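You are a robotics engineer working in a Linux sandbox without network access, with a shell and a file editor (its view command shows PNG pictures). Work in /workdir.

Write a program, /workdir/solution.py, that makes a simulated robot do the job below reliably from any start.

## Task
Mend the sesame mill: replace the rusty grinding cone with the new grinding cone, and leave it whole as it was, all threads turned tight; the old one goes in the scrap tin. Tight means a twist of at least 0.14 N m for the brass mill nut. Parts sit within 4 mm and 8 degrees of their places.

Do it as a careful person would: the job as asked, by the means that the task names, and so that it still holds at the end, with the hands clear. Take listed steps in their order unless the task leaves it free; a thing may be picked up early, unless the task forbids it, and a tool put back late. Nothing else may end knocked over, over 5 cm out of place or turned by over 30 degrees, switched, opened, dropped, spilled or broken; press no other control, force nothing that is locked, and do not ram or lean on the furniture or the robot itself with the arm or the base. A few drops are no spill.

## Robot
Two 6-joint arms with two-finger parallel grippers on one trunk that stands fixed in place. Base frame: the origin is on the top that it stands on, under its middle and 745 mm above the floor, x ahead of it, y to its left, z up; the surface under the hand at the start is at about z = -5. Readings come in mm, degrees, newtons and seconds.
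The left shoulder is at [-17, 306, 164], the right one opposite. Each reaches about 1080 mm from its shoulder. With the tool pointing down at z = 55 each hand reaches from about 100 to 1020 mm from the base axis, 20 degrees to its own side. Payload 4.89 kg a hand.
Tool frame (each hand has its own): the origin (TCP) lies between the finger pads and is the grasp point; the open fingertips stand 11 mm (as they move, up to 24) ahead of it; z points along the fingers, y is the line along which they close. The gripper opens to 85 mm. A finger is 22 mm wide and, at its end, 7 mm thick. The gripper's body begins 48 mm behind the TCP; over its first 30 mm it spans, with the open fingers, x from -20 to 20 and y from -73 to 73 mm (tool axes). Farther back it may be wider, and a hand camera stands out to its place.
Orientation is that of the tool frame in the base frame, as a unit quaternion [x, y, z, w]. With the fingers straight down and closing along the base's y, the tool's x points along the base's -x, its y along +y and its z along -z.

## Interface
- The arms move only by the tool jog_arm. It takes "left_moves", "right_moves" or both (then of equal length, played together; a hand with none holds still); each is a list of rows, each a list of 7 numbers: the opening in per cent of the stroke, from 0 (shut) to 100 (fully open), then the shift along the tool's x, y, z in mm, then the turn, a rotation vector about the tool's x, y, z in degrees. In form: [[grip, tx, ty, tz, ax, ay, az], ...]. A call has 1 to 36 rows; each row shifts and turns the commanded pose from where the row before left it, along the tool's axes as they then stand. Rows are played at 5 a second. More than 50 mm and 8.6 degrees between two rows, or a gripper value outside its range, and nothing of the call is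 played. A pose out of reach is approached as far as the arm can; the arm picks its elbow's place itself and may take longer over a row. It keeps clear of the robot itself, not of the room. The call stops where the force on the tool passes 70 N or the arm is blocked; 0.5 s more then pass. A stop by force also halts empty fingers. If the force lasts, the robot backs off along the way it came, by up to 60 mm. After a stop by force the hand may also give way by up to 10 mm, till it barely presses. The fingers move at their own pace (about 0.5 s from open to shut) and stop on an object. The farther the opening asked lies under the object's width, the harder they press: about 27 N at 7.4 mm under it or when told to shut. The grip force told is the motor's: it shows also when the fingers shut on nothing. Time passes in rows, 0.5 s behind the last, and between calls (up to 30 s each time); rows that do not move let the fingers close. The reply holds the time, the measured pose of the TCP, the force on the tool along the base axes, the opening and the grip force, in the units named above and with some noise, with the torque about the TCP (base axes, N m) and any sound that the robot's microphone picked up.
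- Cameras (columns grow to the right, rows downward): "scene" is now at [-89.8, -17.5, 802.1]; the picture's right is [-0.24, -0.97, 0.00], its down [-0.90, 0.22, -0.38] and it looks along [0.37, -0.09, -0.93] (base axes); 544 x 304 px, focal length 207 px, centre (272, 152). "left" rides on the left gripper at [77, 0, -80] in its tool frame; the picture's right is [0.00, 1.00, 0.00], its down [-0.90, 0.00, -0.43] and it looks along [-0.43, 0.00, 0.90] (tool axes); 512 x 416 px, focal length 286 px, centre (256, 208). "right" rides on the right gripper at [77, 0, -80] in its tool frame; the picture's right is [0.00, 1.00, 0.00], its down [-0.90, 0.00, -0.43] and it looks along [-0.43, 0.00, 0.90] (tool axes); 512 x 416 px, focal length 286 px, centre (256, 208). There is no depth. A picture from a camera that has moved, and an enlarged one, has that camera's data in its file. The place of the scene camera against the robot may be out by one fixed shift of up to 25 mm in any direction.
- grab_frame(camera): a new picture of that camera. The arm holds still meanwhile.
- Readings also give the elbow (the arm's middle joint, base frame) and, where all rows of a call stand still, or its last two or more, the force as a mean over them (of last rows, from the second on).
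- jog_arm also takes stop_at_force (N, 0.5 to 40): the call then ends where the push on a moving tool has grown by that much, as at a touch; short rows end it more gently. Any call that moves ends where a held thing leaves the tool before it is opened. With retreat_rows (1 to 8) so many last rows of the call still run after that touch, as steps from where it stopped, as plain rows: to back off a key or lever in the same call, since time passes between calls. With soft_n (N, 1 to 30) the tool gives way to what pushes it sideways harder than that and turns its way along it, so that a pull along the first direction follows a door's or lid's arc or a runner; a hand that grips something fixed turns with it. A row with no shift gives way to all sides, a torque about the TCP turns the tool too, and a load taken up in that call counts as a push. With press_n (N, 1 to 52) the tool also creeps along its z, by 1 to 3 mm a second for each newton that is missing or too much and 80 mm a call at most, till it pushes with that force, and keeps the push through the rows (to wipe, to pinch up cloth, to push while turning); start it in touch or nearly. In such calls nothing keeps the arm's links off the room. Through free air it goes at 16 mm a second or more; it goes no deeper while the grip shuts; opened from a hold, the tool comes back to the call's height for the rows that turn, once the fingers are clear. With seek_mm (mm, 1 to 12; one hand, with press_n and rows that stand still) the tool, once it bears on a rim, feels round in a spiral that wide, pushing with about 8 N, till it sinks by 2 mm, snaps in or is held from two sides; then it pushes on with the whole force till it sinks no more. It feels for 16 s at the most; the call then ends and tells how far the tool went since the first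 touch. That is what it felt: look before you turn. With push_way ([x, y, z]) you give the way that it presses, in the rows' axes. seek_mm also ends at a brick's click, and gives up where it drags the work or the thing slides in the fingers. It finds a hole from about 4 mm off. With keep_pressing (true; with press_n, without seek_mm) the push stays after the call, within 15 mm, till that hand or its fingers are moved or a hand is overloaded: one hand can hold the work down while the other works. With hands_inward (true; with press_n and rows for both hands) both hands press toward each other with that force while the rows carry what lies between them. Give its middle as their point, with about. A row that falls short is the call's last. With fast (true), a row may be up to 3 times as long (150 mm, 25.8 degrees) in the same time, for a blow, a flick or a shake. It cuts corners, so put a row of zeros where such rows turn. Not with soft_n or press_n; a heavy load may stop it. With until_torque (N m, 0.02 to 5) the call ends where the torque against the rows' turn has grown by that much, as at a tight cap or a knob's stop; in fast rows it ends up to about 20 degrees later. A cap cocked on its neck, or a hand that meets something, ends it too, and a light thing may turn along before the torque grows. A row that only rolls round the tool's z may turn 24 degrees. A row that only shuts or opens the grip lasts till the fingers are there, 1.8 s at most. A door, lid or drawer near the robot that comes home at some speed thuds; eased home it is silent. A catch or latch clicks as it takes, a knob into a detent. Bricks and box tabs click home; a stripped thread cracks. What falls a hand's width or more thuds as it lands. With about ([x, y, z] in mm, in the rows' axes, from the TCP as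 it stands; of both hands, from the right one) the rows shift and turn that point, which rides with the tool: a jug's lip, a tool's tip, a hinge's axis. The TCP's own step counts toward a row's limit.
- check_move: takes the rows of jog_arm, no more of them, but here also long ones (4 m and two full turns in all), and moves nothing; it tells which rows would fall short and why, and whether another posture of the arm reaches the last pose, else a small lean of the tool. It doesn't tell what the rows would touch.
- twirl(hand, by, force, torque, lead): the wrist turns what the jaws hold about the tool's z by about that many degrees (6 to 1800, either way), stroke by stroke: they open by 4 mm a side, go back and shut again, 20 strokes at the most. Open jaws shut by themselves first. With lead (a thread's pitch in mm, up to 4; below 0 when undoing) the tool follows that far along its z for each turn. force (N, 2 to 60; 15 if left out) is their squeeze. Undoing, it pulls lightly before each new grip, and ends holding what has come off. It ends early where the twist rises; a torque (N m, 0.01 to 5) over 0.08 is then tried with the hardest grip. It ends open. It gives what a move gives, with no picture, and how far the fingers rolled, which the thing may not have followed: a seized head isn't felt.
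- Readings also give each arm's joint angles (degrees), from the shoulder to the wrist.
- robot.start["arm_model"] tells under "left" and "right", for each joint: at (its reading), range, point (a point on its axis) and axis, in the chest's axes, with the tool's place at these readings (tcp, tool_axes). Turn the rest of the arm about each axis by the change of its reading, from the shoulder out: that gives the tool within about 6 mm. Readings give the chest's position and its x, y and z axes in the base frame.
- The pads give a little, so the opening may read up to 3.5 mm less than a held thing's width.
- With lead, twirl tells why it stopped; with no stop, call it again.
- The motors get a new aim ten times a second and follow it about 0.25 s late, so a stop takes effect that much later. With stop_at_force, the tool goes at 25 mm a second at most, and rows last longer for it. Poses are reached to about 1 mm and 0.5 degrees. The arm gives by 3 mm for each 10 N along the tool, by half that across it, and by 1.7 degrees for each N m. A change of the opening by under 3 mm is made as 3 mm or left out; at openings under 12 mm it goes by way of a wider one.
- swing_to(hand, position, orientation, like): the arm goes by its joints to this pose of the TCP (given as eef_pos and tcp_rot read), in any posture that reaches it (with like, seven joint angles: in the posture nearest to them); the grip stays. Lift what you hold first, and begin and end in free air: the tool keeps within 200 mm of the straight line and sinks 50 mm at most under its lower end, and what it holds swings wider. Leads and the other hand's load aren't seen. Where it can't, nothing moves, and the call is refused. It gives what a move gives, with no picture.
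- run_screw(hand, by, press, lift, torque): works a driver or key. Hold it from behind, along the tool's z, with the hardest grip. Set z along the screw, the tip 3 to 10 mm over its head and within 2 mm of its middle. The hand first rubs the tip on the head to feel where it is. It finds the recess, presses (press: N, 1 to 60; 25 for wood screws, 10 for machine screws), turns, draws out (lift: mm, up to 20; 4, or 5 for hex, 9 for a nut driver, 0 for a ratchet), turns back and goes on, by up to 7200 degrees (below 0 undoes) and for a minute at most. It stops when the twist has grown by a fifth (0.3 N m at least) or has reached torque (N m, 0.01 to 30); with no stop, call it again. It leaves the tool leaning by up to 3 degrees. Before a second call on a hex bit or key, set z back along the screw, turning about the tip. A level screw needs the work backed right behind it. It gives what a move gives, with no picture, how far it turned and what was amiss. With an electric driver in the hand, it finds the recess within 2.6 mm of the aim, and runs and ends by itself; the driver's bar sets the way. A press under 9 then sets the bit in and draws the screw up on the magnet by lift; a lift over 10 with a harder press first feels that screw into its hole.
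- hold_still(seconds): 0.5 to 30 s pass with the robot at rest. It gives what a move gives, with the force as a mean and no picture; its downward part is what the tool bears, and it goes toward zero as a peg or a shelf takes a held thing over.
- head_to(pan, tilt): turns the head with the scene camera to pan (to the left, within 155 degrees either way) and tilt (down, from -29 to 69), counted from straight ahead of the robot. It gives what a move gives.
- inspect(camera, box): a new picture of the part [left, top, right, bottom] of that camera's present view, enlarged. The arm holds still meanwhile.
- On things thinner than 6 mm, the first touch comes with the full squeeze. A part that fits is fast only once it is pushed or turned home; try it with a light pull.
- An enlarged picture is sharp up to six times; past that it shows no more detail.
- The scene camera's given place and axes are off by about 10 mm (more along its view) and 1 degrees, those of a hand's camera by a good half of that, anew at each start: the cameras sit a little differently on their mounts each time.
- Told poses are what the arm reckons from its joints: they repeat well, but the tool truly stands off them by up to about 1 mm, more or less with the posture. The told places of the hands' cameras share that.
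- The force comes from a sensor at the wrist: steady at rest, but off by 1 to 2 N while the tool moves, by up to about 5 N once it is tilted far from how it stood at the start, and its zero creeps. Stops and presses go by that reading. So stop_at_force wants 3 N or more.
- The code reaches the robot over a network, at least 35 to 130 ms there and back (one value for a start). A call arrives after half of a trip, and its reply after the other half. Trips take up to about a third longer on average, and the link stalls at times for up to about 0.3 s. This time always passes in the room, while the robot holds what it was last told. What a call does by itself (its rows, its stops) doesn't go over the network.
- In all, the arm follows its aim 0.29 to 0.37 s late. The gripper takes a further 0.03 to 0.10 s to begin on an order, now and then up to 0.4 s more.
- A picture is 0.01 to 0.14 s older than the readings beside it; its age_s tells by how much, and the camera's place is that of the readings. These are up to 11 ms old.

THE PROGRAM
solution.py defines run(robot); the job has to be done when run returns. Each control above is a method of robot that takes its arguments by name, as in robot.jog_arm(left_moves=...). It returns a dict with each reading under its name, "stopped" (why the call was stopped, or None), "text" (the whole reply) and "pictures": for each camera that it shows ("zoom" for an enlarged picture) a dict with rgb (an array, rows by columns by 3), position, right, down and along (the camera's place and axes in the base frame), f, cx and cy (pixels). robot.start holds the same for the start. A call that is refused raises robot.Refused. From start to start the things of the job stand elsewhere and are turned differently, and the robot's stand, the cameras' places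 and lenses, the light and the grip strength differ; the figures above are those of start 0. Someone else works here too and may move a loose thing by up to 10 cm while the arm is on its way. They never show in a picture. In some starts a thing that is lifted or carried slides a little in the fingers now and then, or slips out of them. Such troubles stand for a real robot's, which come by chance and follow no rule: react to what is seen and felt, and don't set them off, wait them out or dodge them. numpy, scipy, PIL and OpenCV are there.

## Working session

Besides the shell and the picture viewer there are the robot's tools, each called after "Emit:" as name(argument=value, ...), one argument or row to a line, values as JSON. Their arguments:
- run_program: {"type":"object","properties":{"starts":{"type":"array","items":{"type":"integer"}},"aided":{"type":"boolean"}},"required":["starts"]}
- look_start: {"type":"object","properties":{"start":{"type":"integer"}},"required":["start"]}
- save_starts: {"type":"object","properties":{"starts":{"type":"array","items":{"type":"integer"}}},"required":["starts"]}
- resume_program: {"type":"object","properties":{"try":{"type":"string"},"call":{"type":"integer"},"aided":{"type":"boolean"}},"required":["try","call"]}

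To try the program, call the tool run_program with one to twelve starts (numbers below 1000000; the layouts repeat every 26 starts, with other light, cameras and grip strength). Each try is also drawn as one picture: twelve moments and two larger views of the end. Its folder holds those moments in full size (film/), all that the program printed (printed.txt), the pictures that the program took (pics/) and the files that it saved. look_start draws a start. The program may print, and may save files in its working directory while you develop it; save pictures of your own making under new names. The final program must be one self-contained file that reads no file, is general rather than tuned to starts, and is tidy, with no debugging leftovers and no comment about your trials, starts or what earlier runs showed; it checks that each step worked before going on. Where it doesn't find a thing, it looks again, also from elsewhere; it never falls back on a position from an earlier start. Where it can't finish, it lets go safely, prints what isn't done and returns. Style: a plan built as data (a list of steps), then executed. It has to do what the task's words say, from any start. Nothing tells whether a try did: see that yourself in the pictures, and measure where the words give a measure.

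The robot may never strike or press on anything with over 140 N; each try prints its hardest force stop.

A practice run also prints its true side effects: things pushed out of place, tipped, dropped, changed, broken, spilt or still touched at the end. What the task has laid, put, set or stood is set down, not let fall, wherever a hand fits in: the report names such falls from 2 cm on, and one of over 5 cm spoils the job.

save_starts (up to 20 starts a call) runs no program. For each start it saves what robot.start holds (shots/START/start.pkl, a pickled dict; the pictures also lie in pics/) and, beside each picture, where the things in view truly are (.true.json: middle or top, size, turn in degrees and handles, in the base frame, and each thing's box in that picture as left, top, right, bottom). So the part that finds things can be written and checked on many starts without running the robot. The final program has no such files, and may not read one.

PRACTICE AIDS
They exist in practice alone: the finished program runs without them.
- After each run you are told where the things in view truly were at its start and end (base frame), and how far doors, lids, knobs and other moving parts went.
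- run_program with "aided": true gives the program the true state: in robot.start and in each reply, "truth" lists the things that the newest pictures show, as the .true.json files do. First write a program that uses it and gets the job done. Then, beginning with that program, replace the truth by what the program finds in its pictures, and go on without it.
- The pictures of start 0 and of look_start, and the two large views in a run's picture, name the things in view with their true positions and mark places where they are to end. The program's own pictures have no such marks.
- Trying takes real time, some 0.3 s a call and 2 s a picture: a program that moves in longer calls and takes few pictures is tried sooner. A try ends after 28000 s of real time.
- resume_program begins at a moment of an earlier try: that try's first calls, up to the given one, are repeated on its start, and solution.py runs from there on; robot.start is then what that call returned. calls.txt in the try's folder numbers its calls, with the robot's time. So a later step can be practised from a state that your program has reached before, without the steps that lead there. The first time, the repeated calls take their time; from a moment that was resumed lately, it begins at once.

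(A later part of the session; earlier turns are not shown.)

```bash
cd /workdir && cat src/f_move.py src/g_look.py
```

```text
from e_world import *

# ---------------------------------------------------------------- moving clear of everything


def least_gap(obstacle, balls):
    return (obstacle.distance(balls[..., :3]) - balls[..., 3]).min(-1)


def crowding(bench, arm, stances, obstacles, load=True):
    """For each stance, the least gap to an obstacle or a joint's end, and a cost.

    The cost grows as any gap shrinks, where the arm enters room that is not known to be free, and near snags.
    """
    links, hand, slack = bench.balls(arm, stances, load)
    moving, trunk = np.concatenate([links[:, 2:], hand], 1), links[:, None, :14]
    gaps = [least_gap(MAST, moving) - 10, *(least_gap(obstacle, moving) for obstacle in obstacles)]
    gaps.append((moving[..., 2] - moving[..., 3]).min(1) - bench.ground.level)
    gaps.append((norm(hand[:, :, None, :3] - trunk[..., :3]) - hand[:, :, None, 3] - trunk[..., 3]).min((1, 2)))
    gaps = np.array([*gaps, 2 * slack])
    costs = np.exp(-np.maximum(gaps, -50) / 12).sum(0) + 3 * ramp(gaps[0], 14, 4)
    costs += 3 * ramp(least_gap(bench.ground, np.concatenate([links[:, -8:], hand], 1)), 30, -60)
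    costs += 3 * np.maximum((beyond(bench.ground.walls, moving) + moving[..., 3]).max(1) / 35 + 1, 0) ** 2
    for snag in arm.snags:
        costs += 10 * ramp(norm(links - arm.postures(snag[None])[1])[:, -8:].mean(1), 120, 30)
    return gaps.min(0), costs


def rate(bench, arm, poses, but=(), start=None):
    """For each pose, the cost of having the hand there and of turning it so; infinite where it has no room."""
    stances = np.array([arm.stance(pose) for pose in poses])
    gaps, costs = crowding(bench, arm, stances, bench.obstacles(arm, but), load=False)
    turning = abs(stances - arm.stance(arm.aim if start is None else start))[:, 3:].sum(1)
    return np.where(gaps > -3, costs + turning / 600, np.inf)


def cheapest(options, costs, purpose):
    if min(costs, default=np.inf) == np.inf:
        raise Cramped(f'the hand has no room to {purpose}')
    return options[int(np.argmin(costs))]


def stepped(corners, fineness=1):
    """The stances, one a row, along straight legs between corners, with a halt at each."""
    legs = [corners[0][None]]
    for start, end in zip(corners, corners[1:]):
        rows = int(np.ceil(max(norm((end - start)[:3]) / 42, abs(end - start)[3:].sum() / 8 + norm((end - start)[:2]) / 60)))
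        if rows:
            legs += [np.linspace(start, end, rows * fineness + 1)[1:], np.tile(end, (fineness, 1))]
    return np.vstack(legs)


def ways(arm, start, end):
    yield [start, end]
    outward = ((start + end) / 2)[:2] - arm.shoulder[:2]
    for height in (130, 200, 270, 340, 410, 480):
        if height > min(start[2], end[2]):
            up, over = (np.r_[stance[:2], max(stance[2], height), stance[3:]] for stance in (start, end))
            yield [start, up, over, end]
            for place in (arm.shoulder[:2] + 450 * outward / norm(outward), arm.shoulder[:2] + (300, 300 * arm.side)):
                yield [start, up, np.r_[place, height, start[3:]], np.r_[place, height, end[3:]], over, end]


def best_way(bench, arm, candidates, obstacles):
    """The cheapest list of corners along which nothing is touched, with its cost; loads are kept low."""
    best = np.inf, None
    for corners in candidates:
        stances = stepped(corners, 3)
        if 0.05 * len(stances) < best[0]:
            gaps, costs = crowding(bench, arm, stances, obstacles)
            ends = min(gaps[0], gaps[-1], 8)
            cost = (costs + 0.05 + bool(bench.held) * stances[:, 2] / 3000).sum() + 10 * max(ends - gaps.min(), 0)
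            if gaps.min() > min(ends, 0) - 4 and cost < best[0]:
                best = cost, corners
    return best


def follow(arm, corners):
    if corners is None:
        raise Cramped(f'the {arm.name} arm has no clear way')
    poses = list(arm.postures(stepped(corners))[0])
    arm.jog(poses[1:] or poses)
    if apart(arm.pose, poses[-1]) > 5:
        arm.snags.append(corners[-1])
        raise Setback(f'the {arm.name} hand fell short of its goal')


def make_way(bench, swept):
    """Moves the idle arm off the room that the working arm needs, and as far as may be from over the mill."""
    idle = bench.idle
    start = idle.stance(idle.aim)
    over_mill = Balls(*(np.r_[bench.mill.pose[:2, 3], height, 120] for height in (290, 400, 510)))

    def room(stance, needed=swept):
        return least_gap(needed, np.concatenate(bench.balls(idle, stance[None])[:2], 1))[0]

    def hindrance(stance):
        return 300 * np.exp(-room(stance) / 30) + 100 * np.exp(-max(room(stance, over_mill), 0) / 40)

    if room(start) > 60:
        return
    options = [(hindrance(start) - 10, [start])]
    for heading, (reach, height) in product(range(-70, 71, 10), ((220, 450), (220, 580), (380, 580), (170, 710))):
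        place = idle.shoulder + apply(turn(z=idle.side * heading), (reach, idle.side * WRIST_ASIDE, 0))
        end = np.r_[place[:2], height, 0, 0, start[5]]
        if room(end) > room(start):
            corners = [start, np.r_[start[:2], max(start[2], 400), start[3:]], end]
            cost, _ = best_way(bench, idle, [corners], [*bench.standing(), bench.body(bench.arm)])
            options.append((cost / 3 + hindrance(end), corners))
    corners = min(options, key=lambda option: option[0])[1]
    if room(corners[-1]) < 5:
        raise Cramped(f'the {idle.name} arm cannot get out of the way')
    if len(corners) > 1:
        follow(idle, corners)


def travel(bench, pose, then=()):
    """Brings the working hand to a pose; then lists poses that it will go on to, which also need room."""
    arm = bench.arm
    _, corners = best_way(bench, arm, ways(arm, arm.stance(arm.aim), arm.stance(pose)), bench.obstacles(arm))
    if corners is not None:
        stances = np.vstack([stepped(corners), *map(arm.stance, then)])
        make_way(bench, Balls(*bench.balls(arm, stances)[:2]))
    follow(arm, corners)


def facing(arm, point, distance, wrist):
    """The tool's pose that has the point that far ahead of it, with this pitch, lean and roll."""
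    return arm.postures(np.r_[point, wrist][None])[0][0] @ shift(z=-distance)


def all_round(arm, point):
    return [facing(arm, point, 0, (0, 0, roll)) for roll in range(-150, 151, 30)]


def hover(bench, point):
    """Brings the hand high over a point, turned as suits the arm best; tells whether there was room for that."""
    poses = all_round(bench.arm, np.r_[point[:2], 300.0 + 80 * bool(bench.held)])
    costs = rate(bench, bench.arm, poses)
    if min(costs) < 5:
        travel(bench, poses[int(np.argmin(costs))])
    return min(costs) < 5
from f_move import *

# ---------------------------------------------------------------- finding and measuring

SEEN = 0.42
ELBOW_ROOM = 345.0
EASY_REACH = 480.0
SIDES = range(0, 360, 30)
LOOKOUTS = [(190, (0, 0, 0)), (150, (22, 0, 30)), (150, (-6, 22, -30)), *((125, (0, 0, roll)) for roll in (-135, -45, 45, 135))]


def leeway(bench, camera, thing, pose):
    """How far a thing may be off a supposed pose: along x, y and z, and turned about them."""
    if thing not in bench.parts and not camera.calibrated:
        return 10, 10, 20, 0.003, 0.003, 10
    if tilt_of(pose) > 10:
        return 10, 10, 0.5, 3, 3, 10
    if bench.on_spindle(pose):
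        return 5, 5, 3, *[1 if thing is bench.crank else 0.02] * 2, 10
    return 10, 10, 0.003, 0.003, 0.003, 10


def measure(bench, camera, thing, poses, radius):
    """Takes a close-up and fits the thing within radius mm of any of the poses: the pose or None, and its agreement."""
    view = bench.close_up(camera, thing, poses, radius + 3)
    fits = []
    for tilt in {round(tilt_of(pose) / 20) for pose in poses}:
        alike = [pose for pose in poses if round(tilt_of(pose) / 20) == tilt]
        spread = leeway(bench, camera, thing, alike[0])
        if spread[2] > 10:
            alike = [shift(*share * (view.eye - pose[:3, 3])) @ pose for pose in alike for share in (0, -0.03, 0.03)]
        fits.append(match(view, thing.kind.shape, alike, radius, spread))
    pose, score = max(fits, key=lambda fit: fit[1])
    if thing in (bench.tin, bench.leaflet):
        pose = shift(*view.on_plane(view.pixels(pose[:3, 3]), bench.ground.level)) @ turn(z=yaw_of(pose))
    return pose if score > SEEN else None, score


def resting_poses(bench, camera, thing, place):
    level = bench.floor(place) if thing in bench.parts else bench.ground.level
    return thing.kind.resting(camera.pose[:3, 3], place, level, 7.5)


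def spot(bench, camera, thing):
    """Looks all over a camera's view for a thing: its pose, or None."""
    shape, boxes = thing.kind.shape, [None]
    if camera is bench.head and thing in bench.parts:
        boxes = [np.r_[left, top, left + 0.4, top + 0.4] * np.tile(camera.size, 2)
                 for left, top in product((0.14, 0.46), (0.13, 0.45))]
    found = [sighting for box in boxes for sighting in
             sightings(bench.picture(camera, thing, box), thing.kind, bench.ground.level, bench.ground.likelihood)]
    places, fits = [], [(None, 0.0)]
    for pose, score in sorted(found, key=lambda sighting: -sighting[1]):
        place = apply(pose, shape.middle)
        if score > 0.08 and len(places) < 4 and fits[-1][1] < 0.6 and all(norm(place - other) > 30 for other in places):
            places.append(place)
            fits.append(measure(bench, camera, thing, resting_poses(bench, camera, thing, place), max(35, 8 * shape.grain)))
    return max(fits, key=lambda fit: fit[1])[0]


def look_round(bench, thing):
    """Looks for a thing with the head as it stands, then turned to either side; tells whether it was found."""
    if bench.note(thing, spot(bench, bench.head, thing)):
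        return True
    pan, tilt = bench.link.readings['head pan, tilt']
    for side in (-80, 80):
        bench.turn_head(side, tilt)
        if bench.note(thing, spot(bench, bench.head, thing)):
            break
    bench.turn_head(pan, tilt)
    return thing.pose is not None


def discover(bench, thing):
    """Finds a thing while the arms stay where they are; gives the camera that sees it."""
    if look_round(bench, thing):
        return bench.head
    for arm, roll in product((bench.arm, bench.idle), (0, -120, 120)):
        if arm.aim[2, 3] > 300:
            arm.roll(roll - arm.stance(arm.aim)[5])
            if bench.note(thing, spot(bench, arm.camera, thing)):
                return arm.camera
    raise Setback(f'the {thing.name} is nowhere to be seen')


def places_to_look(bench, thing):
    """Where a thing was last, where the head camera takes it to be, and then all over the table."""
    last = next(pose for pose in (thing.pose, thing.last_pose, bench.tin.pose) if pose is not None)[:3, 3]
    yield last
    grid = bench.ground.points[20::40, 10::40].reshape(-1, 3)
    for count, point in enumerate(sorted(grid[bench.ground.likelihood(grid) == 1], key=lambda point: norm(point - last))):
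        pose = None if count % 3 else spot(bench, bench.head, thing)
        if pose is not None:
            yield pose[:3, 3]
        yield point


def fell_on_spindle(bench, part):
    """Looks whether a part that was lost over the mill has slid down the spindle."""
    if part.last_pose is None or norm((part.last_pose - bench.mill.pose)[:2, 3]) > 40:
        return False
    seat, kind = bench.seat(part), part.kind
    part.pose = seat
    poses = [seat @ shift(z=rise) @ turn(z=yaw) for rise in (0, min(kind.entry, 15)) for yaw in range(0, kind.rests[0][1], 6)]
    part.pose, _ = measure(bench, bench.arm.camera, part, poses, 4)
    return part.pose is not None


def find(bench, thing):
    """Searches for a thing with the hand camera."""
    for point in places_to_look(bench, thing):
        if hover(bench, point) and (fell_on_spindle(bench, thing) or bench.note(thing, spot(bench, bench.arm.camera, thing))):
            return
    raise Setback(f'the {thing.name} is nowhere to be seen')


def confirm(bench, thing, radius=12):
    """Measures a thing anew with the hand camera; tells whether it is in view."""
    camera, pose = bench.arm.camera, thing.pose
    if thing not in bench.parts:
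        poses = [pose @ turn(z=yaw) for yaw in (0, -5, 5)]
    elif bench.on_spindle(pose):
        if not confirm(bench, bench.mill):
            find(bench, bench.mill)
        upright = shift(*thing.pose[:3, 3]) @ turn(z=yaw_of(thing.pose))
        poses, radius = [upright @ turn(z=yaw) @ turn(y=SAG * (thing is bench.crank)) for yaw in thing.kind.yaws], 4
    else:
        poses = [pose, *resting_poses(bench, camera, thing, thing.middle)]
    if bench.note(thing, measure(bench, camera, thing, poses, radius)[0]) or bench.note(thing, spot(bench, camera, thing)):
        return True
    if thing in bench.parts:
        thing.lose()
    return False


def orient_mill(bench, camera):
    """The board looks the same from either end: takes the end that the crank points to for its front."""
    mill, crank = bench.mill, bench.crank
    crank.pose = bench.seat(crank)
    pose, _ = measure(bench, camera, crank, [crank.pose @ turn(z=yaw) @ turn(y=SAG) for yaw in range(0, 360, 6)], 6)
    if pose is not None:
        if abs(yaw_of(inv(mill.pose) @ pose)) > 90:
            mill.pose = mill.pose @ turn(z=180)
        crank.pose = bench.seat(crank) @ turn(z=yaw_of(inv(mill.pose) @ pose))
    elif camera.calibrated:
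        raise Setback('the crank is not seen on the mill')


def survey(bench):
    """Finds the things roughly, and the bare table between them."""
    camera = discover(bench, bench.mill)
    orient_mill(bench, camera)
    drop = (bench.ground.level - bench.mill.pose[2, 3]) * UP
    bench.note(bench.mill, shift(*drop) @ bench.mill.pose)
    if camera is bench.head:
        bench.correct_head(drop)
    discover(bench, bench.tin)
    arms = bench.arm, bench.idle
    feet = np.vstack([ring(70, 0) + arm.shoulder for arm in arms])
    free = np.vstack([np.r_[ring(ELBOW_ROOM, 0) + arm.shoulder, ring(90, 0) + arm.pose[:3, 3]] for arm in arms])
    bench.ground.chart(bench.picture(bench.head), [bench.mill, bench.tin], feet, free)
    look_round(bench, bench.leaflet)
    bench.note(bench.new_cone, spot(bench, bench.head, bench.new_cone))


def fit_camera(views, sights, level_pose, whole):
    """The hand camera's error and the mill's pose that agree with every view; sights are the mill's poses as seen."""
    camera, shape = views[0].camera, MILL.shape

    def unpack(values):
        return (camera.error @ shift(*values[:3]) @ turn(*values[3:6]),
                shift(*values[6:9]) @ level_pose @ turn(z=values[9]))

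    def misses(values):
        error, pose = unpack(values)
        return np.concatenate([(view.pixels(apply(pose, shape.points[::20]), view.told @ error)
                                - view.pixels(apply(sight, shape.points[::20]))).ravel() for view, sight in zip(views, sights)])

    def layout(values):
        error, pose = unpack(rough + values)
        return [(view, view.told @ error, *item) for view in views
                for item in [(shape, pose)] + whole * [(NUT.shape, pose @ shift(z=NUT.seat))]]

    rough = least_squares(misses, np.zeros(10)).x
    return unpack(rough + fit_edges(layout, np.full(10, 3.0), (3, 3, 2, 1.5, 1, 0.7, 0.5, 0.5)))


def lookouts(bench, arm, side):
    rim = apply(bench.mill.pose, (0, 0, HOPPER_TOP))
    return [facing(arm, rim, distance, apply(turn(z=side), wrist)) for distance, wrist in LOOKOUTS]


def lookout_costs(bench, arm):
    return [rate(bench, arm, lookouts(bench, arm, side)).sum() for side in SIDES]


def calibrate(bench):
    """Looks at the mill from several sides to learn how the hand camera sits, and so where the mill truly stands."""
    arm, mill = bench.arm, bench.mill
    arm.opening = STROKE
    side = cheapest(SIDES, lookout_costs(bench, arm), 'look at the mill')
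    views, sights = [], []
    for index in range(len(LOOKOUTS)):
        poses = lookouts(bench, arm, side)
        travel(bench, poses[index], poses)
        view = bench.close_up(arm.camera, mill, [mill.pose], 15 if index else 60)
        sight, score = match(view, MILL.shape, [mill.pose @ turn(z=yaw) for yaw in range(-12, 13, 4)],
                             30 if index else 60, (10, 10, 10, 1, 1, 10))
        if score < SEEN:
            find(bench, mill)
            raise Setback('the mill is not where it was')
        views.append(view)
        sights.append(sight)
        bench.note(mill, shift(*sight[:3, 3]) @ turn(z=yaw_of(sight)))
    alone = sum(agreement(view, MILL.shape, sight) for view, sight in zip(views, sights))
    before = arm.camera.error
    arm.camera.error, pose = fit_camera(views, sights, mill.pose, whole=not bench.idle.camera.calibrated)
    if sum(agreement(view, MILL.shape, pose) for view in views) < 0.7 * alone:
        arm.camera.error = before
        raise Setback('the views of the mill do not agree')
    arm.camera.calibrated, bench.ground.level = True, pose[2, 3]
    bench.note(mill, pose)


def pick_arm(bench, cramped):
    """Puts the arm with most room to work; cramped lists an arm once for each time that it has lacked room."""
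    things = [thing for thing in (bench.mill, bench.tin, bench.new_cone) if thing.pose is not None]
    sites = np.array([thing.middle + rise * UP for thing, rise in zip(things, (110, 80, 40))])

    def bother(arm):
        at_mill, *others = (rate(bench, arm, all_round(arm, site), bench.parts) for site in sites)
        return (min(at_mill.max() + min(lookout_costs(bench, arm)) / 3, 20) + sum(min(*costs, 3) for costs in others)
                + abs(norm(sites - arm.shoulder) - EASY_REACH).sum() / 200 - 30 * arm.camera.calibrated + 100 * cramped.count(arm))

    if things and not bench.held:
        bench.arm, bench.idle = sorted((bench.arm, bench.idle), key=bother)
        if bench.idle.camera.calibrated and not bench.arm.camera.calibrated:
            calibrate(bench)


def take_bearings(bench):
    """Calibrates the working hand's camera, and corrects the head camera by it."""
    mill = bench.mill
    sight, _ = measure(bench, bench.head, mill, [mill.pose], 45)
    calibrate(bench)
    if sight is not None and apart(mill.pose, sight) < 60:
        offset = (mill.pose - sight)[:3, 3]
        bench.correct_head(offset)
        bench.ground.slide(offset)
        for thing in set(bench.standing()) - {mill, bench.crank}:
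            thing.pose = thing.kind.laid(thing.pose, thing.middle + offset, bench.ground.level)
    orient_mill(bench, bench.arm.camera)
    for part in (bench.nut, bench.rusty_cone):
        part.pose = bench.seat(part)
```

```bash
cd /workdir && cat src/h_steps.py
```

```text
from g_look import *

# ---------------------------------------------------------------- where parts go

MOST_LEAN = 82.0


class Aside:
    """Bare table near the mill, for a part that reaches out along that axis of its own."""

    name, most_slant, axis, choice = 'on the table', MOST_LEAN, 0, 60

    @classmethod
    def goals(cls, bench, part):
        ground, arm = bench.ground, bench.arm
        edge = signed_distance(~ground.bare)
        gap = np.min([thing.distance(ground.points + 15 * UP) for thing in bench.standing(but=[part])], axis=0)
        room = np.where((edge > 20) & (gap > 30), np.minimum(edge + 20, gap), -np.inf)
        spots = ground.points[::3, ::3][room[::3, ::3] > 0]
        spots = spots[norm(spots - bench.mill.pose[:3, 3]) < 550]
        if not len(spots):
            raise Setback(f'there is no room on the table for the {part.name}')
        cost = (norm(spots - bench.mill.pose[:3, 3]) + abs(norm(spots - arm.shoulder) - EASY_REACH) / 3
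                + sum(3 * np.maximum(330 - norm((spots - side.shoulder)[:, :2]), 0) for side in (arm, bench.idle)))
        for height in (25, 25 + HOVER):
            stances = np.c_[spots + (part.kind.waist + height) * UP, np.zeros((len(spots), 3))]
            gaps, costs = crowding(bench, arm, stances, bench.obstacles(arm, [part]), load=False)
            cost += 300 * costs + 1000 * (gaps < 0)
        options = []
        length = np.linspace(0, part.kind.shape.corners[:, cls.axis].max() - 15, 5)
        for yaw in range(0, 360, 30):
            least = look_up(room, spots[:, None] + np.outer(length, turn(z=yaw)[:3, 0])).min(1)
            total = cost + 6 * np.maximum(100 - least, 0)
            options.append((total.min(), shift(*spots[total.argmin()]) @ turn(z=yaw)))
        return [pose for total, pose in options if total <= min(option[0] for option in options) + cls.choice]

    @staticmethod
    def recheck(bench, part, goal):
        bench.ground.update(bench.picture(bench.arm.camera))
        return goal if look_up(bench.ground.bare, apply(goal, 0.9 * part.kind.shape.points)).mean() > 0.9 else None

    @staticmethod
    def entry(part):
        return 0.0

    @staticmethod
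    def holds(bench, part):
        return not bench.on_spindle(part.pose) and tilt_of(part.pose) < 10


class Lying(Aside):
    """Bare table for a part that cannot be stood up from where it was taken."""

    most_slant, axis, choice = 180, 2, 300


class InTin:
    """The floor of the scrap tin."""

    name, most_slant = 'in the scrap tin', 50

    @staticmethod
    def goals(bench, part):
        return [bench.tin.pose @ shift(x, y, TIN_FLOOR) @ turn(z=yaw)
                for x, y, yaw in product((-12, 12), (-5, 5), range(0, 360, 30))]

    @staticmethod
    def recheck(bench, part, goal):
        return follow_up(bench, bench.tin, goal)

    @staticmethod
    def entry(part):
        return 0.0

    @staticmethod
    def holds(bench, part):
        return bench.in_tin(part.middle)


class OnMill:
    """The part's seat on the spindle."""

    name, most_slant = 'on the mill', 12

    @staticmethod
    def goals(bench, part):
        seat = bench.seat(part) @ shift(z=NUT_TRAVEL if part is bench.nut else 0)
        return [seat @ turn(z=yaw) for yaw in range(0, 360, part.kind.symmetry)]

    @staticmethod
    def recheck(bench, part, goal):
        goal = follow_up(bench, bench.mill, goal)
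        if goal is not None and part is bench.crank:
            arm, cone = bench.arm, bench.new_cone
            arm.glide(arm.aim @ shift(-30, 30, -10), rest=1)
            bench.note(cone, measure(bench, arm.camera, cone, [cone.pose @ turn(z=yaw) for yaw in cone.kind.yaws], 4)[0])
            square = inv(goal) @ cone.pose @ shift(z=100)
            goal = goal @ shift(*square[:2, 3]) @ turn(z=wrap(yaw_of(square), 90))
        return goal

    @staticmethod
    def entry(part):
        return part.kind.entry

    @staticmethod
    def holds(bench, part):
        offset = inv(bench.seat(part)) @ part.pose
        return (norm(offset[:2, 3]) < 3 and -3 < offset[2, 3] < 3 + (NUT_TRAVEL if part is bench.nut else 0)
                and tilt_of(offset) < 7.5 and (part is not bench.crank or abs(yaw_of(offset)) < 4))


def follow_up(bench, thing, goal):
    """The goal as it has moved with the thing that it belongs to, or None if that has gone far."""
    before = thing.pose
    if not confirm(bench, thing):
        find(bench, thing)
        return None
    return thing.pose @ inv(before) @ goal if apart(before, thing.pose) < 20 else None


# ---------------------------------------------------------------- handling

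HOVER = 80.0
CLEAR = 45.0
GUARD = 10.0
PAD = 12.0
PLAY = 18.0


def keep_hold(bench):
    part = bench.held
    part.pose = bench.arm.pose @ bench.hold
    if bench.arm.width < 10:
        bench.held = None
        part.lose()
        raise Setback(f'the {part.name} has slipped out of the fingers')


def measure_hold(bench):
    """Looks how the part lies in the fingers, where it may have slid, swung or turned; tells whether it was seen."""
    keep_hold(bench)
    part, tool = bench.held, bench.arm.pose
    pivot = tool @ shift(z=16)
    swung = [pivot @ turn(y=swing) @ inv(pivot) @ part.pose for swing in (0, -4, 4, -8, 8, -14, 14, -20, 20)]
    slid = [shift(z=-slide) @ pose @ turn(z=spin) for slide, pose, spin in product(range(0, 41, 5), swung[:3], (0, -22.5, 22.5, 45))]
    best = None, SEEN
    for poses in (swung, slid):
        if best[1] < 0.55:
            view = bench.close_up(bench.arm.camera, part, poses[:3] if poses is swung else poses, 10)
            best = max(best, match(view, part.kind.shape, poses, 8, (5, 1, 5, 0.5, 5, 1), tool), key=lambda fit: fit[1])
    if best[0] is not None:
        bench.hold, part.pose = inv(bench.arm.pose) @ best[0], best[0]
    return best[0] is not None


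def slant(grasp):
    """The angle between the tool and the axis of the part that it holds."""
    return 180 - tilt_of(grasp)


def righted(kind, grasp):
    """How a part in this grasp is set down: upright, or lying along x if that would bring the hand too low."""
    if slant(grasp) < MOST_LEAN:
        return UPRIGHT
    square = turn(z=np.degrees(np.arctan2(*grasp[:2, 1])))
    attitude = min((turn(y=tilt_of(kind.rests[1][0])) @ turn(z=yaw) @ square for yaw in (0, 180)),
                   key=lambda lying: slant(lying @ grasp))
    return shift(z=-kind.lowest(attitude)) @ attitude


def grasps(kind, pose):
    """Tool poses in a part's frame, with its width there, as deep as what it lies on and is to rest on allows."""
    for (waist, width), yaw, swing in product(kind.waists, kind.sides, range(-165, 166, 15)):
        grasp = shift(z=waist) @ turn(z=yaw) @ turn(y=180 + swing) @ shift(z=-PAD)
        if abs((pose @ grasp)[2, 1]) > 0.38 or slant(pose @ grasp) > MOST_LEAN:
            continue
        poses, tips = (pose, righted(kind, grasp)), oblong(11, width / 2 + 7, fingertip(width))
        if slant(poses[1] @ grasp) < MOST_LEAN and (waist == kind.waist or slant(grasp) > MOST_LEAN):
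            excess = [(apply(rest @ grasp, tips)[:, 2].min() - kind.lowest(rest) - 2.5) / (rest @ grasp)[2, 2] for rest in poses]
            yield grasp @ shift(z=-max(0, *excess)), width


def first_stop(grasp, place):
    """A part that is held too much aslant is set on the table, to be taken anew."""
    return next(stop for stop in (place, Aside, Lying) if slant(grasp) <= stop.most_slant)


def choose_grasp(bench, part, place):
    """The grasp and width that leave the hand most room, both where it takes the part and where it sets it down."""
    arm, kind = bench.arm, part.kind
    options = list(grasps(kind, part.pose))
    goals = {stop: stop.goals(bench, part) for stop in {place, *(first_stop(grasp, place) for grasp, _ in options)}}
    detour = 1 + rate(bench, arm, all_round(arm, apply(goals[place][0], (0, 0, kind.waist + 25))), [part]).min()

    def cost(grasp, width):
        arm.opening = width + PLAY
        tool, rest, stop = part.pose @ grasp, righted(kind, grasp), first_stop(grasp, place)
        total = rate(bench, arm, [tool @ shift(z=-HOVER), tool], [part]).sum() + 10 * abs(tool[2, 1])
        if total < np.inf:
            total += rate(bench, arm, [goal @ rest @ grasp for goal in goals[stop]], [part], tool).min()
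        leaning = (slant(grasp) > 1) + (slant(tool) / 45) ** 2 + (slant(rest @ grasp) / 55) ** 2
        return total + leaning + tilt_of(rest) / 4 + 3 * (width != kind.width) + (stop is not place) * min(detour, 50)

    return cheapest(options, [cost(*option) for option in options], f'take the {part.name}')


def choose_goal(bench, part, place, rest):
    """The goal with most room for the hand, and for standing the part up later if it comes to lie."""
    arm, goals = bench.arm, place.goals(bench, part)
    costs = rate(bench, arm, [goal @ rest @ inv(bench.hold) for goal in goals])
    if place is Lying:
        later = [grasp for grasp, _ in grasps(part.kind, rest) if slant(grasp) < 65]
        costs += [min(20, *sum(rate(bench, arm, [goal @ rest @ grasp @ shift(z=-back) for grasp in later]) for back in (0, HOVER)))
                  for goal in goals]
    return cheapest(goals, costs, f'set the {part.name} down')


def reach_for(bench, part, place):
    """Finds a part, measures it from close by and brings the open fingers round it; gives its width there."""
    arm, measured = bench.arm, False
    for _ in range(6):
        if part.pose is None:
            find(bench, part)
        grasp, width = choose_grasp(bench, part, place)
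        tool, arm.opening = part.pose @ grasp, width + PLAY
        threaded = part is bench.nut and bench.on_spindle(part.pose)
        if threaded:
            tool = nut_grip(bench, arm.stance(arm.aim)[5])
        travel(bench, tool @ shift(z=-HOVER), all_round(arm, tool[:3, 3]) if threaded else [tool])
        if measured:
            if arm.glide(tool, stop_at_force=GUARD) and apart(arm.pose, tool) > 2:
                raise Setback(f'the fingers met something at the {part.name}')
            return width
        before = part.middle
        measured = confirm(bench, part) and norm(part.middle - before) < 15
    raise Setback(f'the {part.name} could not be measured')


def take(bench, part, place):
    arm = bench.arm
    width = reach_for(bench, part, place)
    mounted = bench.on_spindle(part.pose)
    if mounted and part is bench.nut:
        unscrew(bench)
    bench.hold = inv(arm.pose) @ part.pose
    bench.hold[1, 3] = 0
    arm.grip(0)
    if not -4 < arm.width - width < 2.5:
        raise Setback(f'the fingers did not close on the {part.name} as they should')
    bench.held = part
    clear = bench.ground.level + CLEAR + mounted * SPINDLE_TOP
    arm.glide(shift(z=clear - part.kind.lowest(part.pose)) @ arm.aim, 60)
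    keep_hold(bench)


def lower(bench, tool, entry):
    """Lowers the held part towards the tool's pose, giving way to side forces; tells whether it bears on something."""
    arm = bench.arm
    if arm.glide(shift(z=entry + 4) @ tool, stop_at_force=GUARD):
        return True
    arm.settle(shift(z=entry + 4) @ tool, 0.3 if entry else 1.5)
    free = arm.feel()[0]
    heights = [*np.linspace(entry - 4, 3, int(entry / 25) + 2)] if entry > 10 else []
    for height in heights + [-1.5, *range(-3, -8 if entry else -20, -2)]:
        for _ in range(4):
            goal = shift(z=height) @ tool
            stopped = arm.glide(goal, 25 if apart(arm.aim, goal) > 12 else 8, stop_at_force=GUARD)
            push = arm.feel()[0] - free
            keep_hold(bench)
            if entry and norm(push[:2]) > max(2.5, push[2]):
                tool = shift(*0.15 * push[:2]) @ tool
            elif push[2] > 2:
                return True
            if not stopped:
                break
        else:
            return True
    return False


def let_go(bench):
    arm, part = bench.arm, bench.held
    part.pose = arm.pose @ bench.hold
    arm.grip(arm.width + 16)
    bench.held = None
    arm.glide(arm.aim @ shift(z=-HOVER))


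def put(bench, part, place):
    """Sets the held part in its place, or on the table if it cannot be seen how it lies in the fingers."""
    arm = bench.arm
    for _ in range(8):
        place = first_stop(bench.hold, place if measure_hold(bench) else Aside)
        entry, rest = place.entry(part), righted(part.kind, inv(bench.hold))
        goal = choose_goal(bench, part, place, rest)
        above = shift(z=CLEAR + (bench.ground.level + SPINDLE_TOP - goal[2, 3] if entry else 0))
        tool = goal @ rest @ inv(bench.hold)
        travel(bench, above @ tool, [tool, tool @ shift(z=-HOVER)])
        goal = place.recheck(bench, part, goal) if measure_hold(bench) or issubclass(place, Aside) else None
        if goal is None:
            continue
        tool = goal @ rest @ inv(bench.hold)
        arm.glide(above @ tool)
        bears = lower(bench, tool, entry)
        if entry and abs((arm.pose - tool)[2, 3] - entry) < 3:
            arm.jog([arm.aim] * 10, press_n=6, seek_mm=3)
        height = (arm.pose - tool)[2, 3]
        if height > 2.5 and measure_hold(bench):
            height = (part.pose - goal @ rest)[2, 3]
        if bears and abs(height) < (2.5 if entry else 40):
            if entry and part is bench.crank:
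                hub = shift(*goal[:3, 3])
                arm.glide(hub @ turn(z=yaw_of(inv(goal) @ bench.mill.pose)) @ inv(hub) @ arm.aim, rest=1)
            return let_go(bench)
        if issubclass(place, Aside):
            bench.ground.shun(goal[:3, 3])
        arm.glide(above @ goal @ rest @ inv(bench.hold), 60)
    raise Setback(f'the {part.name} would not go {place.name}')


def move_part(bench, name, place):
    part = bench.things[name]
    for _ in range(4):
        if bench.held is not part:
            take(bench, part, place)
        put(bench, part, place)
        if not confirm(bench, part):
            find(bench, part)
        if place.holds(bench, part):
            return
    raise Setback(f'the {name} is not seen {place.name}')


def make_ready(bench, name):
    """Makes sure that a part is there, and stands it up if it lies."""
    part = bench.things[name]
    if bench.held is not part and (part.pose is None or not (hover(bench, part.middle) and confirm(bench, part, 25))):
        find(bench, part)
    if bench.held is part or not Aside.holds(bench, part):
        move_part(bench, name, Aside)


# ---------------------------------------------------------------- the nut's thread

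PITCH = 1.25
SWING = 155.0
TIGHT = 0.22


def nut_grip(bench, roll):
    return facing(bench.arm, bench.nut.pose[:3, 3] + 28.5 * UP, 0, (0, 0, roll))


def wind_back(bench, roll, squeeze):
    """Opens, turns the wrist to that roll and takes the nut again; gives force and torque as felt while open."""
    arm = bench.arm
    arm.grip(NUT.width + 11)
    arm.roll(roll - arm.stance(arm.aim)[5])
    arm.settle(nut_grip(bench, roll), 0.6)
    unloaded = arm.feel()
    arm.grip(squeeze)
    return unloaded


def nut_rise(bench):
    return (bench.nut.pose - bench.seat(bench.nut))[2, 3]


def note_rise(bench, rise):
    bench.nut.pose = bench.seat(bench.nut) @ shift(z=np.clip(rise, 0, NUT_TRAVEL))


def comes_off(arm, unloaded):
    for _ in range(2):
        arm.glide(shift(z=2) @ arm.aim, rest=3)
        if unloaded[2] - arm.reading('force')[2] > 2.5:
            return False
    return True


def unscrew(bench):
    """Turns the nut back, stroke by stroke, till a light pull lifts it."""
    arm = bench.arm
    note_rise(bench, nut_rise(bench))
    for _ in range(12):
        force, _ = wind_back(bench, SWING, 0 if nut_rise(bench) < 1 else NUT.width - 4.5)
        hold = inv(arm.pose) @ bench.nut.pose
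        if abs(arm.width - NUT.width) > 4 or arm.roll(-2 * SWING, lead=PITCH):
            raise Setback('the nut could not be turned')
        note_rise(bench, nut_rise(bench) + PITCH * SWING / 180)
        if comes_off(arm, force):
            bench.nut.pose = arm.pose @ hold
            return
    raise Setback('the nut does not come off its thread')


def tighten(bench):
    """Runs the nut down, slowly near its seat, and turns it on till the wrist measures a tight twist."""
    arm, nut = bench.arm, bench.nut
    reach_for(bench, nut, OnMill)
    note_rise(bench, nut_rise(bench))
    twist = 0.0
    for _ in range(14):
        near = nut_rise(bench) < 2.0
        _, torque = wind_back(bench, -SWING, 0 if near else NUT.width - 4.5)
        stopped = arm.roll(2 * SWING - 15, 6 if near else 22, PITCH, until_torque=0.1)
        note_rise(bench, nut_rise(bench) - PITCH * (arm.stance(arm.pose)[5] + SWING) / 360)
        twist = arm.feel()[1][2] - torque[2]
        for _ in range(24 if stopped or twist > 0.07 else 0):
            if twist < TIGHT and arm.stance(arm.aim)[5] < SWING:
                arm.roll(2.5)
                twist = arm.feel()[1][2] - torque[2]
        if twist >= TIGHT:
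            break
    arm.grip(NUT.width + 16)
    arm.glide(shift(z=HOVER) @ arm.aim)
    if twist < TIGHT or not confirm(bench, nut) or apart(nut.pose, bench.seat(nut)) > 2.5:
        raise Setback('the nut is not tight on its seat')
    print(f'The nut is tight: {twist:.2f} N m.')


# ---------------------------------------------------------------- the plan

def recover(bench):
    """After a setback: frees the fingers of whatever they do not carry, and backs the hand away."""
    arm = bench.arm
    if bench.held:
        with suppress(Setback):
            keep_hold(bench)
    if not bench.held and arm.opening < arm.width - 2:
        arm.grip(arm.width + 16)
    if arm.aim[2, 3] < 260:
        arm.glide(shift(z=HOVER) @ arm.aim, 60)


def withdraw(bench):
    arm = bench.arm
    travel(bench, shift(z=max(380 - arm.aim[2, 3], 0)) @ arm.aim)


def give_up(bench):
    recover(bench)
    if bench.held:
        put(bench, bench.held, Aside)


PLAN = [
    ('find the mill and the scrap tin', survey),
    ('measure the mill', take_bearings),
    ('have the new cone standing ready', make_ready, 'new cone'),
    ('unscrew the nut and lay it aside', move_part, 'nut', Aside),
    ('lift off the crank and lay it aside', move_part, 'crank', Aside),
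    ('put the rusty cone in the scrap tin', move_part, 'rusty cone', InTin),
    ('fit the new cone', move_part, 'new cone', OnMill),
    ('fit the crank', move_part, 'crank', OnMill),
    ('set the nut on the spindle', move_part, 'nut', OnMill),
    ('turn the nut tight', tighten),
    ('take the hand away', withdraw),
]
ATTEMPTS = 5


def attempt(bench, action, *arguments):
    cramped = []
    for failures in range(ATTEMPTS):
        try:
            if failures:
                recover(bench)
            pick_arm(bench, cramped)
            action(bench, *arguments)
            return True
        except Setback as setback:
            print(f'Setback: {setback}.')
            cramped += [bench.arm] * isinstance(setback, Cramped)
    return False


def run(robot):
    bench = Bench(robot)
    for number, (title, *step) in enumerate(PLAN):
        if not attempt(bench, *step):
            attempt(bench, give_up)
            print('Not done: ' + '; '.join(left[0] for left in PLAN[number:]) + '.')
            return
        print(f'Done: {title}.')
```

Emit:
run_program(
  starts=[43,69,26,31,95,147],
  aided=true,
)

```text
start 43: the program ran to its end; ended at 649 s after 365 calls; force stops 0; side effects: none; picture: runs/024_start43/film.png
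truly, at the start (base frame, mm): sesame mill middle [197.0, 133.0, 94.0], turned -41.0 degrees; new grinding cone middle [90.0, -28.0, 14.0], turned -87.0 degrees; mill crank middle [237.0, 116.0, 183.0], turned -24.0 degrees; brass mill nut middle [197.0, 133.0, 187.0], turned -41.0 degrees; rusty grinding cone middle [197.0, 134.0, 128.0], turned -24.0 degrees; scrap tin top [150.0, -190.0, -1.0], turned -107.0 degrees; sesame mill leaflet middle [450.0, 253.0, 127.0], turned -94.0 degrees
truly, at the end (base frame, mm): sesame mill middle [197.0, 133.0, 94.0], turned -41.0 degrees; new grinding cone middle [197.0, 134.0, 128.0], turned -131.0 degrees; mill crank middle [230.0, 105.0, 183.0], turned -41.0 degrees; brass mill nut middle [197.0, 133.0, 187.0], turned 23.0 degrees; rusty grinding cone middle [158.0, -180.0, 49.0], turned -47.0 degrees; scrap tin top [150.0, -190.0, -1.0], turned -107.0 degrees; sesame mill leaflet middle [434.0, 269.0, 127.0], turned -99.0 degrees
The nut is tight: 0.22 N m.
calls 365 cpu 95

start 69: the program ran to its end; ended at 151 s after 66 calls; force stops 0; side effects: none; picture: runs/024_start69/film.png
truly, at the start (base frame, mm): sesame mill middle [197.0, 113.0, 95.0], turned -30.0 degrees; new grinding cone middle [98.0, -64.0, 15.0], turned 130.0 degrees; mill crank middle [234.0, 90.0, 184.0], turned -32.0 degrees; brass mill nut middle [197.0, 113.0, 188.0], turned -28.0 degrees; rusty grinding cone middle [197.0, 114.0, 129.0], turned -32.0 degrees; scrap tin top [150.0, -190.0, 0.0], turned -107.0 degrees; sesame mill leaflet middle [456.0, 259.0, 128.0], turned -95.0 degrees
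truly, at the end (base frame, mm): sesame mill middle [197.0, 113.0, 95.0], turned -30.0 degrees; new grinding cone middle [98.0, -64.0, 15.0], turned 130.0 degrees; mill crank middle [234.0, 90.0, 184.0], turned -32.0 degrees; brass mill nut middle [197.0, 113.0, 188.0], turned -28.0 degrees; rusty grinding cone middle [197.0, 114.0, 129.0], turned -32.0 degrees; scrap tin top [150.0, -190.0, 0.0], turned -107.0 degrees; scrap tin middle [150.0, -190.0, 11.0], turned -107.0 degrees
Setback: the hand has no room to take the new cone.
Setback: the hand has no room to take the new cone.
Setback: the hand has no room to take the new cone.
Setback: the hand has no room to take the new cone.
Setback: the hand has no room to take the new cone.
Not done: have the new cone standing ready; unscrew the nut and lay it aside; lift off the
calls 66 cpu 58

start 26: the program ran to its end; ended at 247 s after 226 calls; force stops 0; side effects: none; picture: runs/024_start26/film.png
truly, at the start (base frame, mm): sesame mill middle [168.0, 1456.0, 98.0], turned -91.0 degrees; new grinding cone middle [389.0, 1381.0, 48.0], turned 110.0 degrees; mill crank middle [167.0, 1413.0, 186.0], turned -91.0 degrees; scrap tin top [117.0, 1172.0, 2.0], turned -127.0 degrees; seeder cover middle [308.0, 85.0, 11.0], turned -90.0 degrees; bean seeder leaflet middle [561.0, -172.0, 131.0], turned -90.0 degrees; seeder drum middle [272.0, -170.0, 26.0], turned -90.0 degrees; shed crock middle [598.0, 828.0, 74.0], turned -90.0 degrees
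truly, at the end (base frame, mm): sesame mill middle [168.0, 1456.0, 98.0], turned -91.0 degrees; new grinding cone middle [389.0, 1381.0, 48.0], turned 110.0 degrees; mill crank middle [167.0, 1413.0, 186.0], turned -91.0 degrees; scrap tin top [117.0, 1172.0, 2.0], turned -127.0 degrees; seeder cover middle [308.0, 85.0, 11.0], turned -90.0 degrees; bean seeder leaflet middle [561.0, -172.0, 131.0], turned -90.0 degrees; seed roller middle [163.0, 11.0, 11.0], turned -90.0 degrees; seed brush middle [164.0, 97.0, 11.0], turned -90.0 degrees; seeder drum middle [272.0, -170.0, 26.0], turned -90.0 degrees; shed crock middle [598.0, 828.0, 74.0], turned -90.0 degrees
Setback: the mill is nowhere to be seen.
Setback: the mill is nowhere to be seen.
Setback: the mill is nowhere to be seen.
Setback: the mill is nowhere to be seen.
Setback: the mill is nowhere to be seen.
Not done: find the mill and the scrap tin; measure the mill; have the new cone standing re
calls 226 cpu 130

start 31: the program ran to its end; ended at 660 s after 429 calls; force stops 0; side effects: none; picture: runs/024_start31/film.png
truly, at the start (base frame, mm): sesame mill middle [206.0, 41.0, 94.0], turned -72.0 degrees; new grinding cone middle [351.0, -100.0, 45.0], turned -176.0 degrees; mill crank middle [220.0, 0.0, 183.0], turned -72.0 degrees; brass mill nut middle [206.0, 41.0, 187.0], turned -72.0 degrees; rusty grinding cone middle [206.0, 41.0, 128.0], turned -72.0 degrees; scrap tin top [132.0, -185.0, -1.0], turned -102.0 degrees; sesame mill leaflet middle [450.0, 271.0, 128.0], turned -94.0 degrees
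truly, at the end (base frame, mm): sesame mill middle [206.0, 41.0, 94.0], turned -72.0 degrees; new grinding cone middle [351.0, -100.0, 45.0], turned -176.0 degrees; mill crank middle [217.0, -1.0, 183.0], turned -77.0 degrees; brass mill nut middle [341.0, -257.0, 9.0], turned -30.0 degrees; rusty grinding cone middle [207.0, 41.0, 128.0], turned -77.0 degrees; scrap tin top [132.0, -185.0, -1.0], turned -102.0 degrees; scrap tin middle [132.0, -185.0, 10.0], turned -102.0 degrees; shed crock middle [557.0, -576.0, 71.0], turned -87.0 degrees
Setback: stopped in row 7 (left hand): the held thing left the tool; the commanded pose is now the measured one.
Setback: the nut is not seen on the table.
Setback: the nut is not seen on the table.
Setback: stopped in row 4 (left hand): the held thing left the tool; the commanded pose is now the measured one.
Setback: the nut is not seen on the table.
Not done: unscrew the nut and lay it aside; lift off the crank and lay it aside; put the r
calls 429 cpu 117

start 95: the program ran to its end; ended at 580 s after 329 calls; force stops 0; side effects: none; picture: runs/024_start95/film.png
truly, at the start (base frame, mm): sesame mill middle [159.0, 195.0, 90.0], turned -29.0 degrees; new grinding cone middle [141.0, 77.0, 40.0], turned -142.0 degrees; mill crank middle [200.0, 177.0, 178.0], turned -24.0 degrees; brass mill nut middle [159.0, 195.0, 182.0], turned -28.0 degrees; rusty grinding cone middle [160.0, 195.0, 124.0], turned -24.0 degrees; scrap tin top [150.0, -190.0, -6.0], turned -107.0 degrees; sesame mill leaflet middle [416.0, 266.0, 123.0], turned -105.0 degrees; shed crock middle [473.0, -462.0, 66.0], turned -96.0 degrees
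truly, at the end (base frame, mm): sesame mill middle [159.0, 195.0, 90.0], turned -29.0 degrees; new grinding cone middle [159.0, 195.0, 124.0], turned 152.0 degrees; mill crank middle [198.0, 174.0, 178.0], turned -28.0 degrees; brass mill nut middle [159.0, 195.0, 182.0], turned -12.0 degrees; rusty grinding cone middle [158.0, -180.0, 44.0], turned -77.0 degrees; scrap tin top [150.0, -190.0, -6.0], turned -107.0 degrees; sesame mill leaflet middle [416.0, 266.0, 123.0], turned -105.0 degrees
The nut is tight: 0.22 N m.
calls 329 cpu 63

start 147: the program ran to its end; ended at 155 s after 64 calls; force stops 0; side effects: none; picture: runs/024_start147/film.png
truly, at the start (base frame, mm): sesame mill middle [248.0, 49.0, 93.0], turned -51.0 degrees; new grinding cone middle [103.0, -73.0, 12.0], turned -107.0 degrees; mill crank middle [271.0, 12.0, 181.0], turned -58.0 degrees; brass mill nut middle [248.0, 49.0, 185.0], turned -51.0 degrees; rusty grinding cone middle [248.0, 48.0, 126.0], turned -58.0 degrees; scrap tin top [150.0, -190.0, -3.0], turned -107.0 degrees; sesame mill leaflet middle [473.0, 253.0, 126.0], turned -87.0 degrees
truly, at the end (base frame, mm): sesame mill middle [248.0, 49.0, 93.0], turned -51.0 degrees; new grinding cone middle [103.0, -73.0, 12.0], turned -107.0 degrees; scrap tin top [150.0, -190.0, -3.0], turned -107.0 degrees; scrap tin middle [150.0, -190.0, 8.0], turned -107.0 degrees
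Setback: the hand has no room to take the new cone.
Setback: the hand has no room to take the new cone.
Setback: the hand has no room to take the new cone.
Setback: the hand has no room to take the new cone.
Setback: the hand has no room to take the new cone.
Not done: have the new cone standing ready; unscrew the nut and lay it aside; lift off the
calls 64 cpu 54
```

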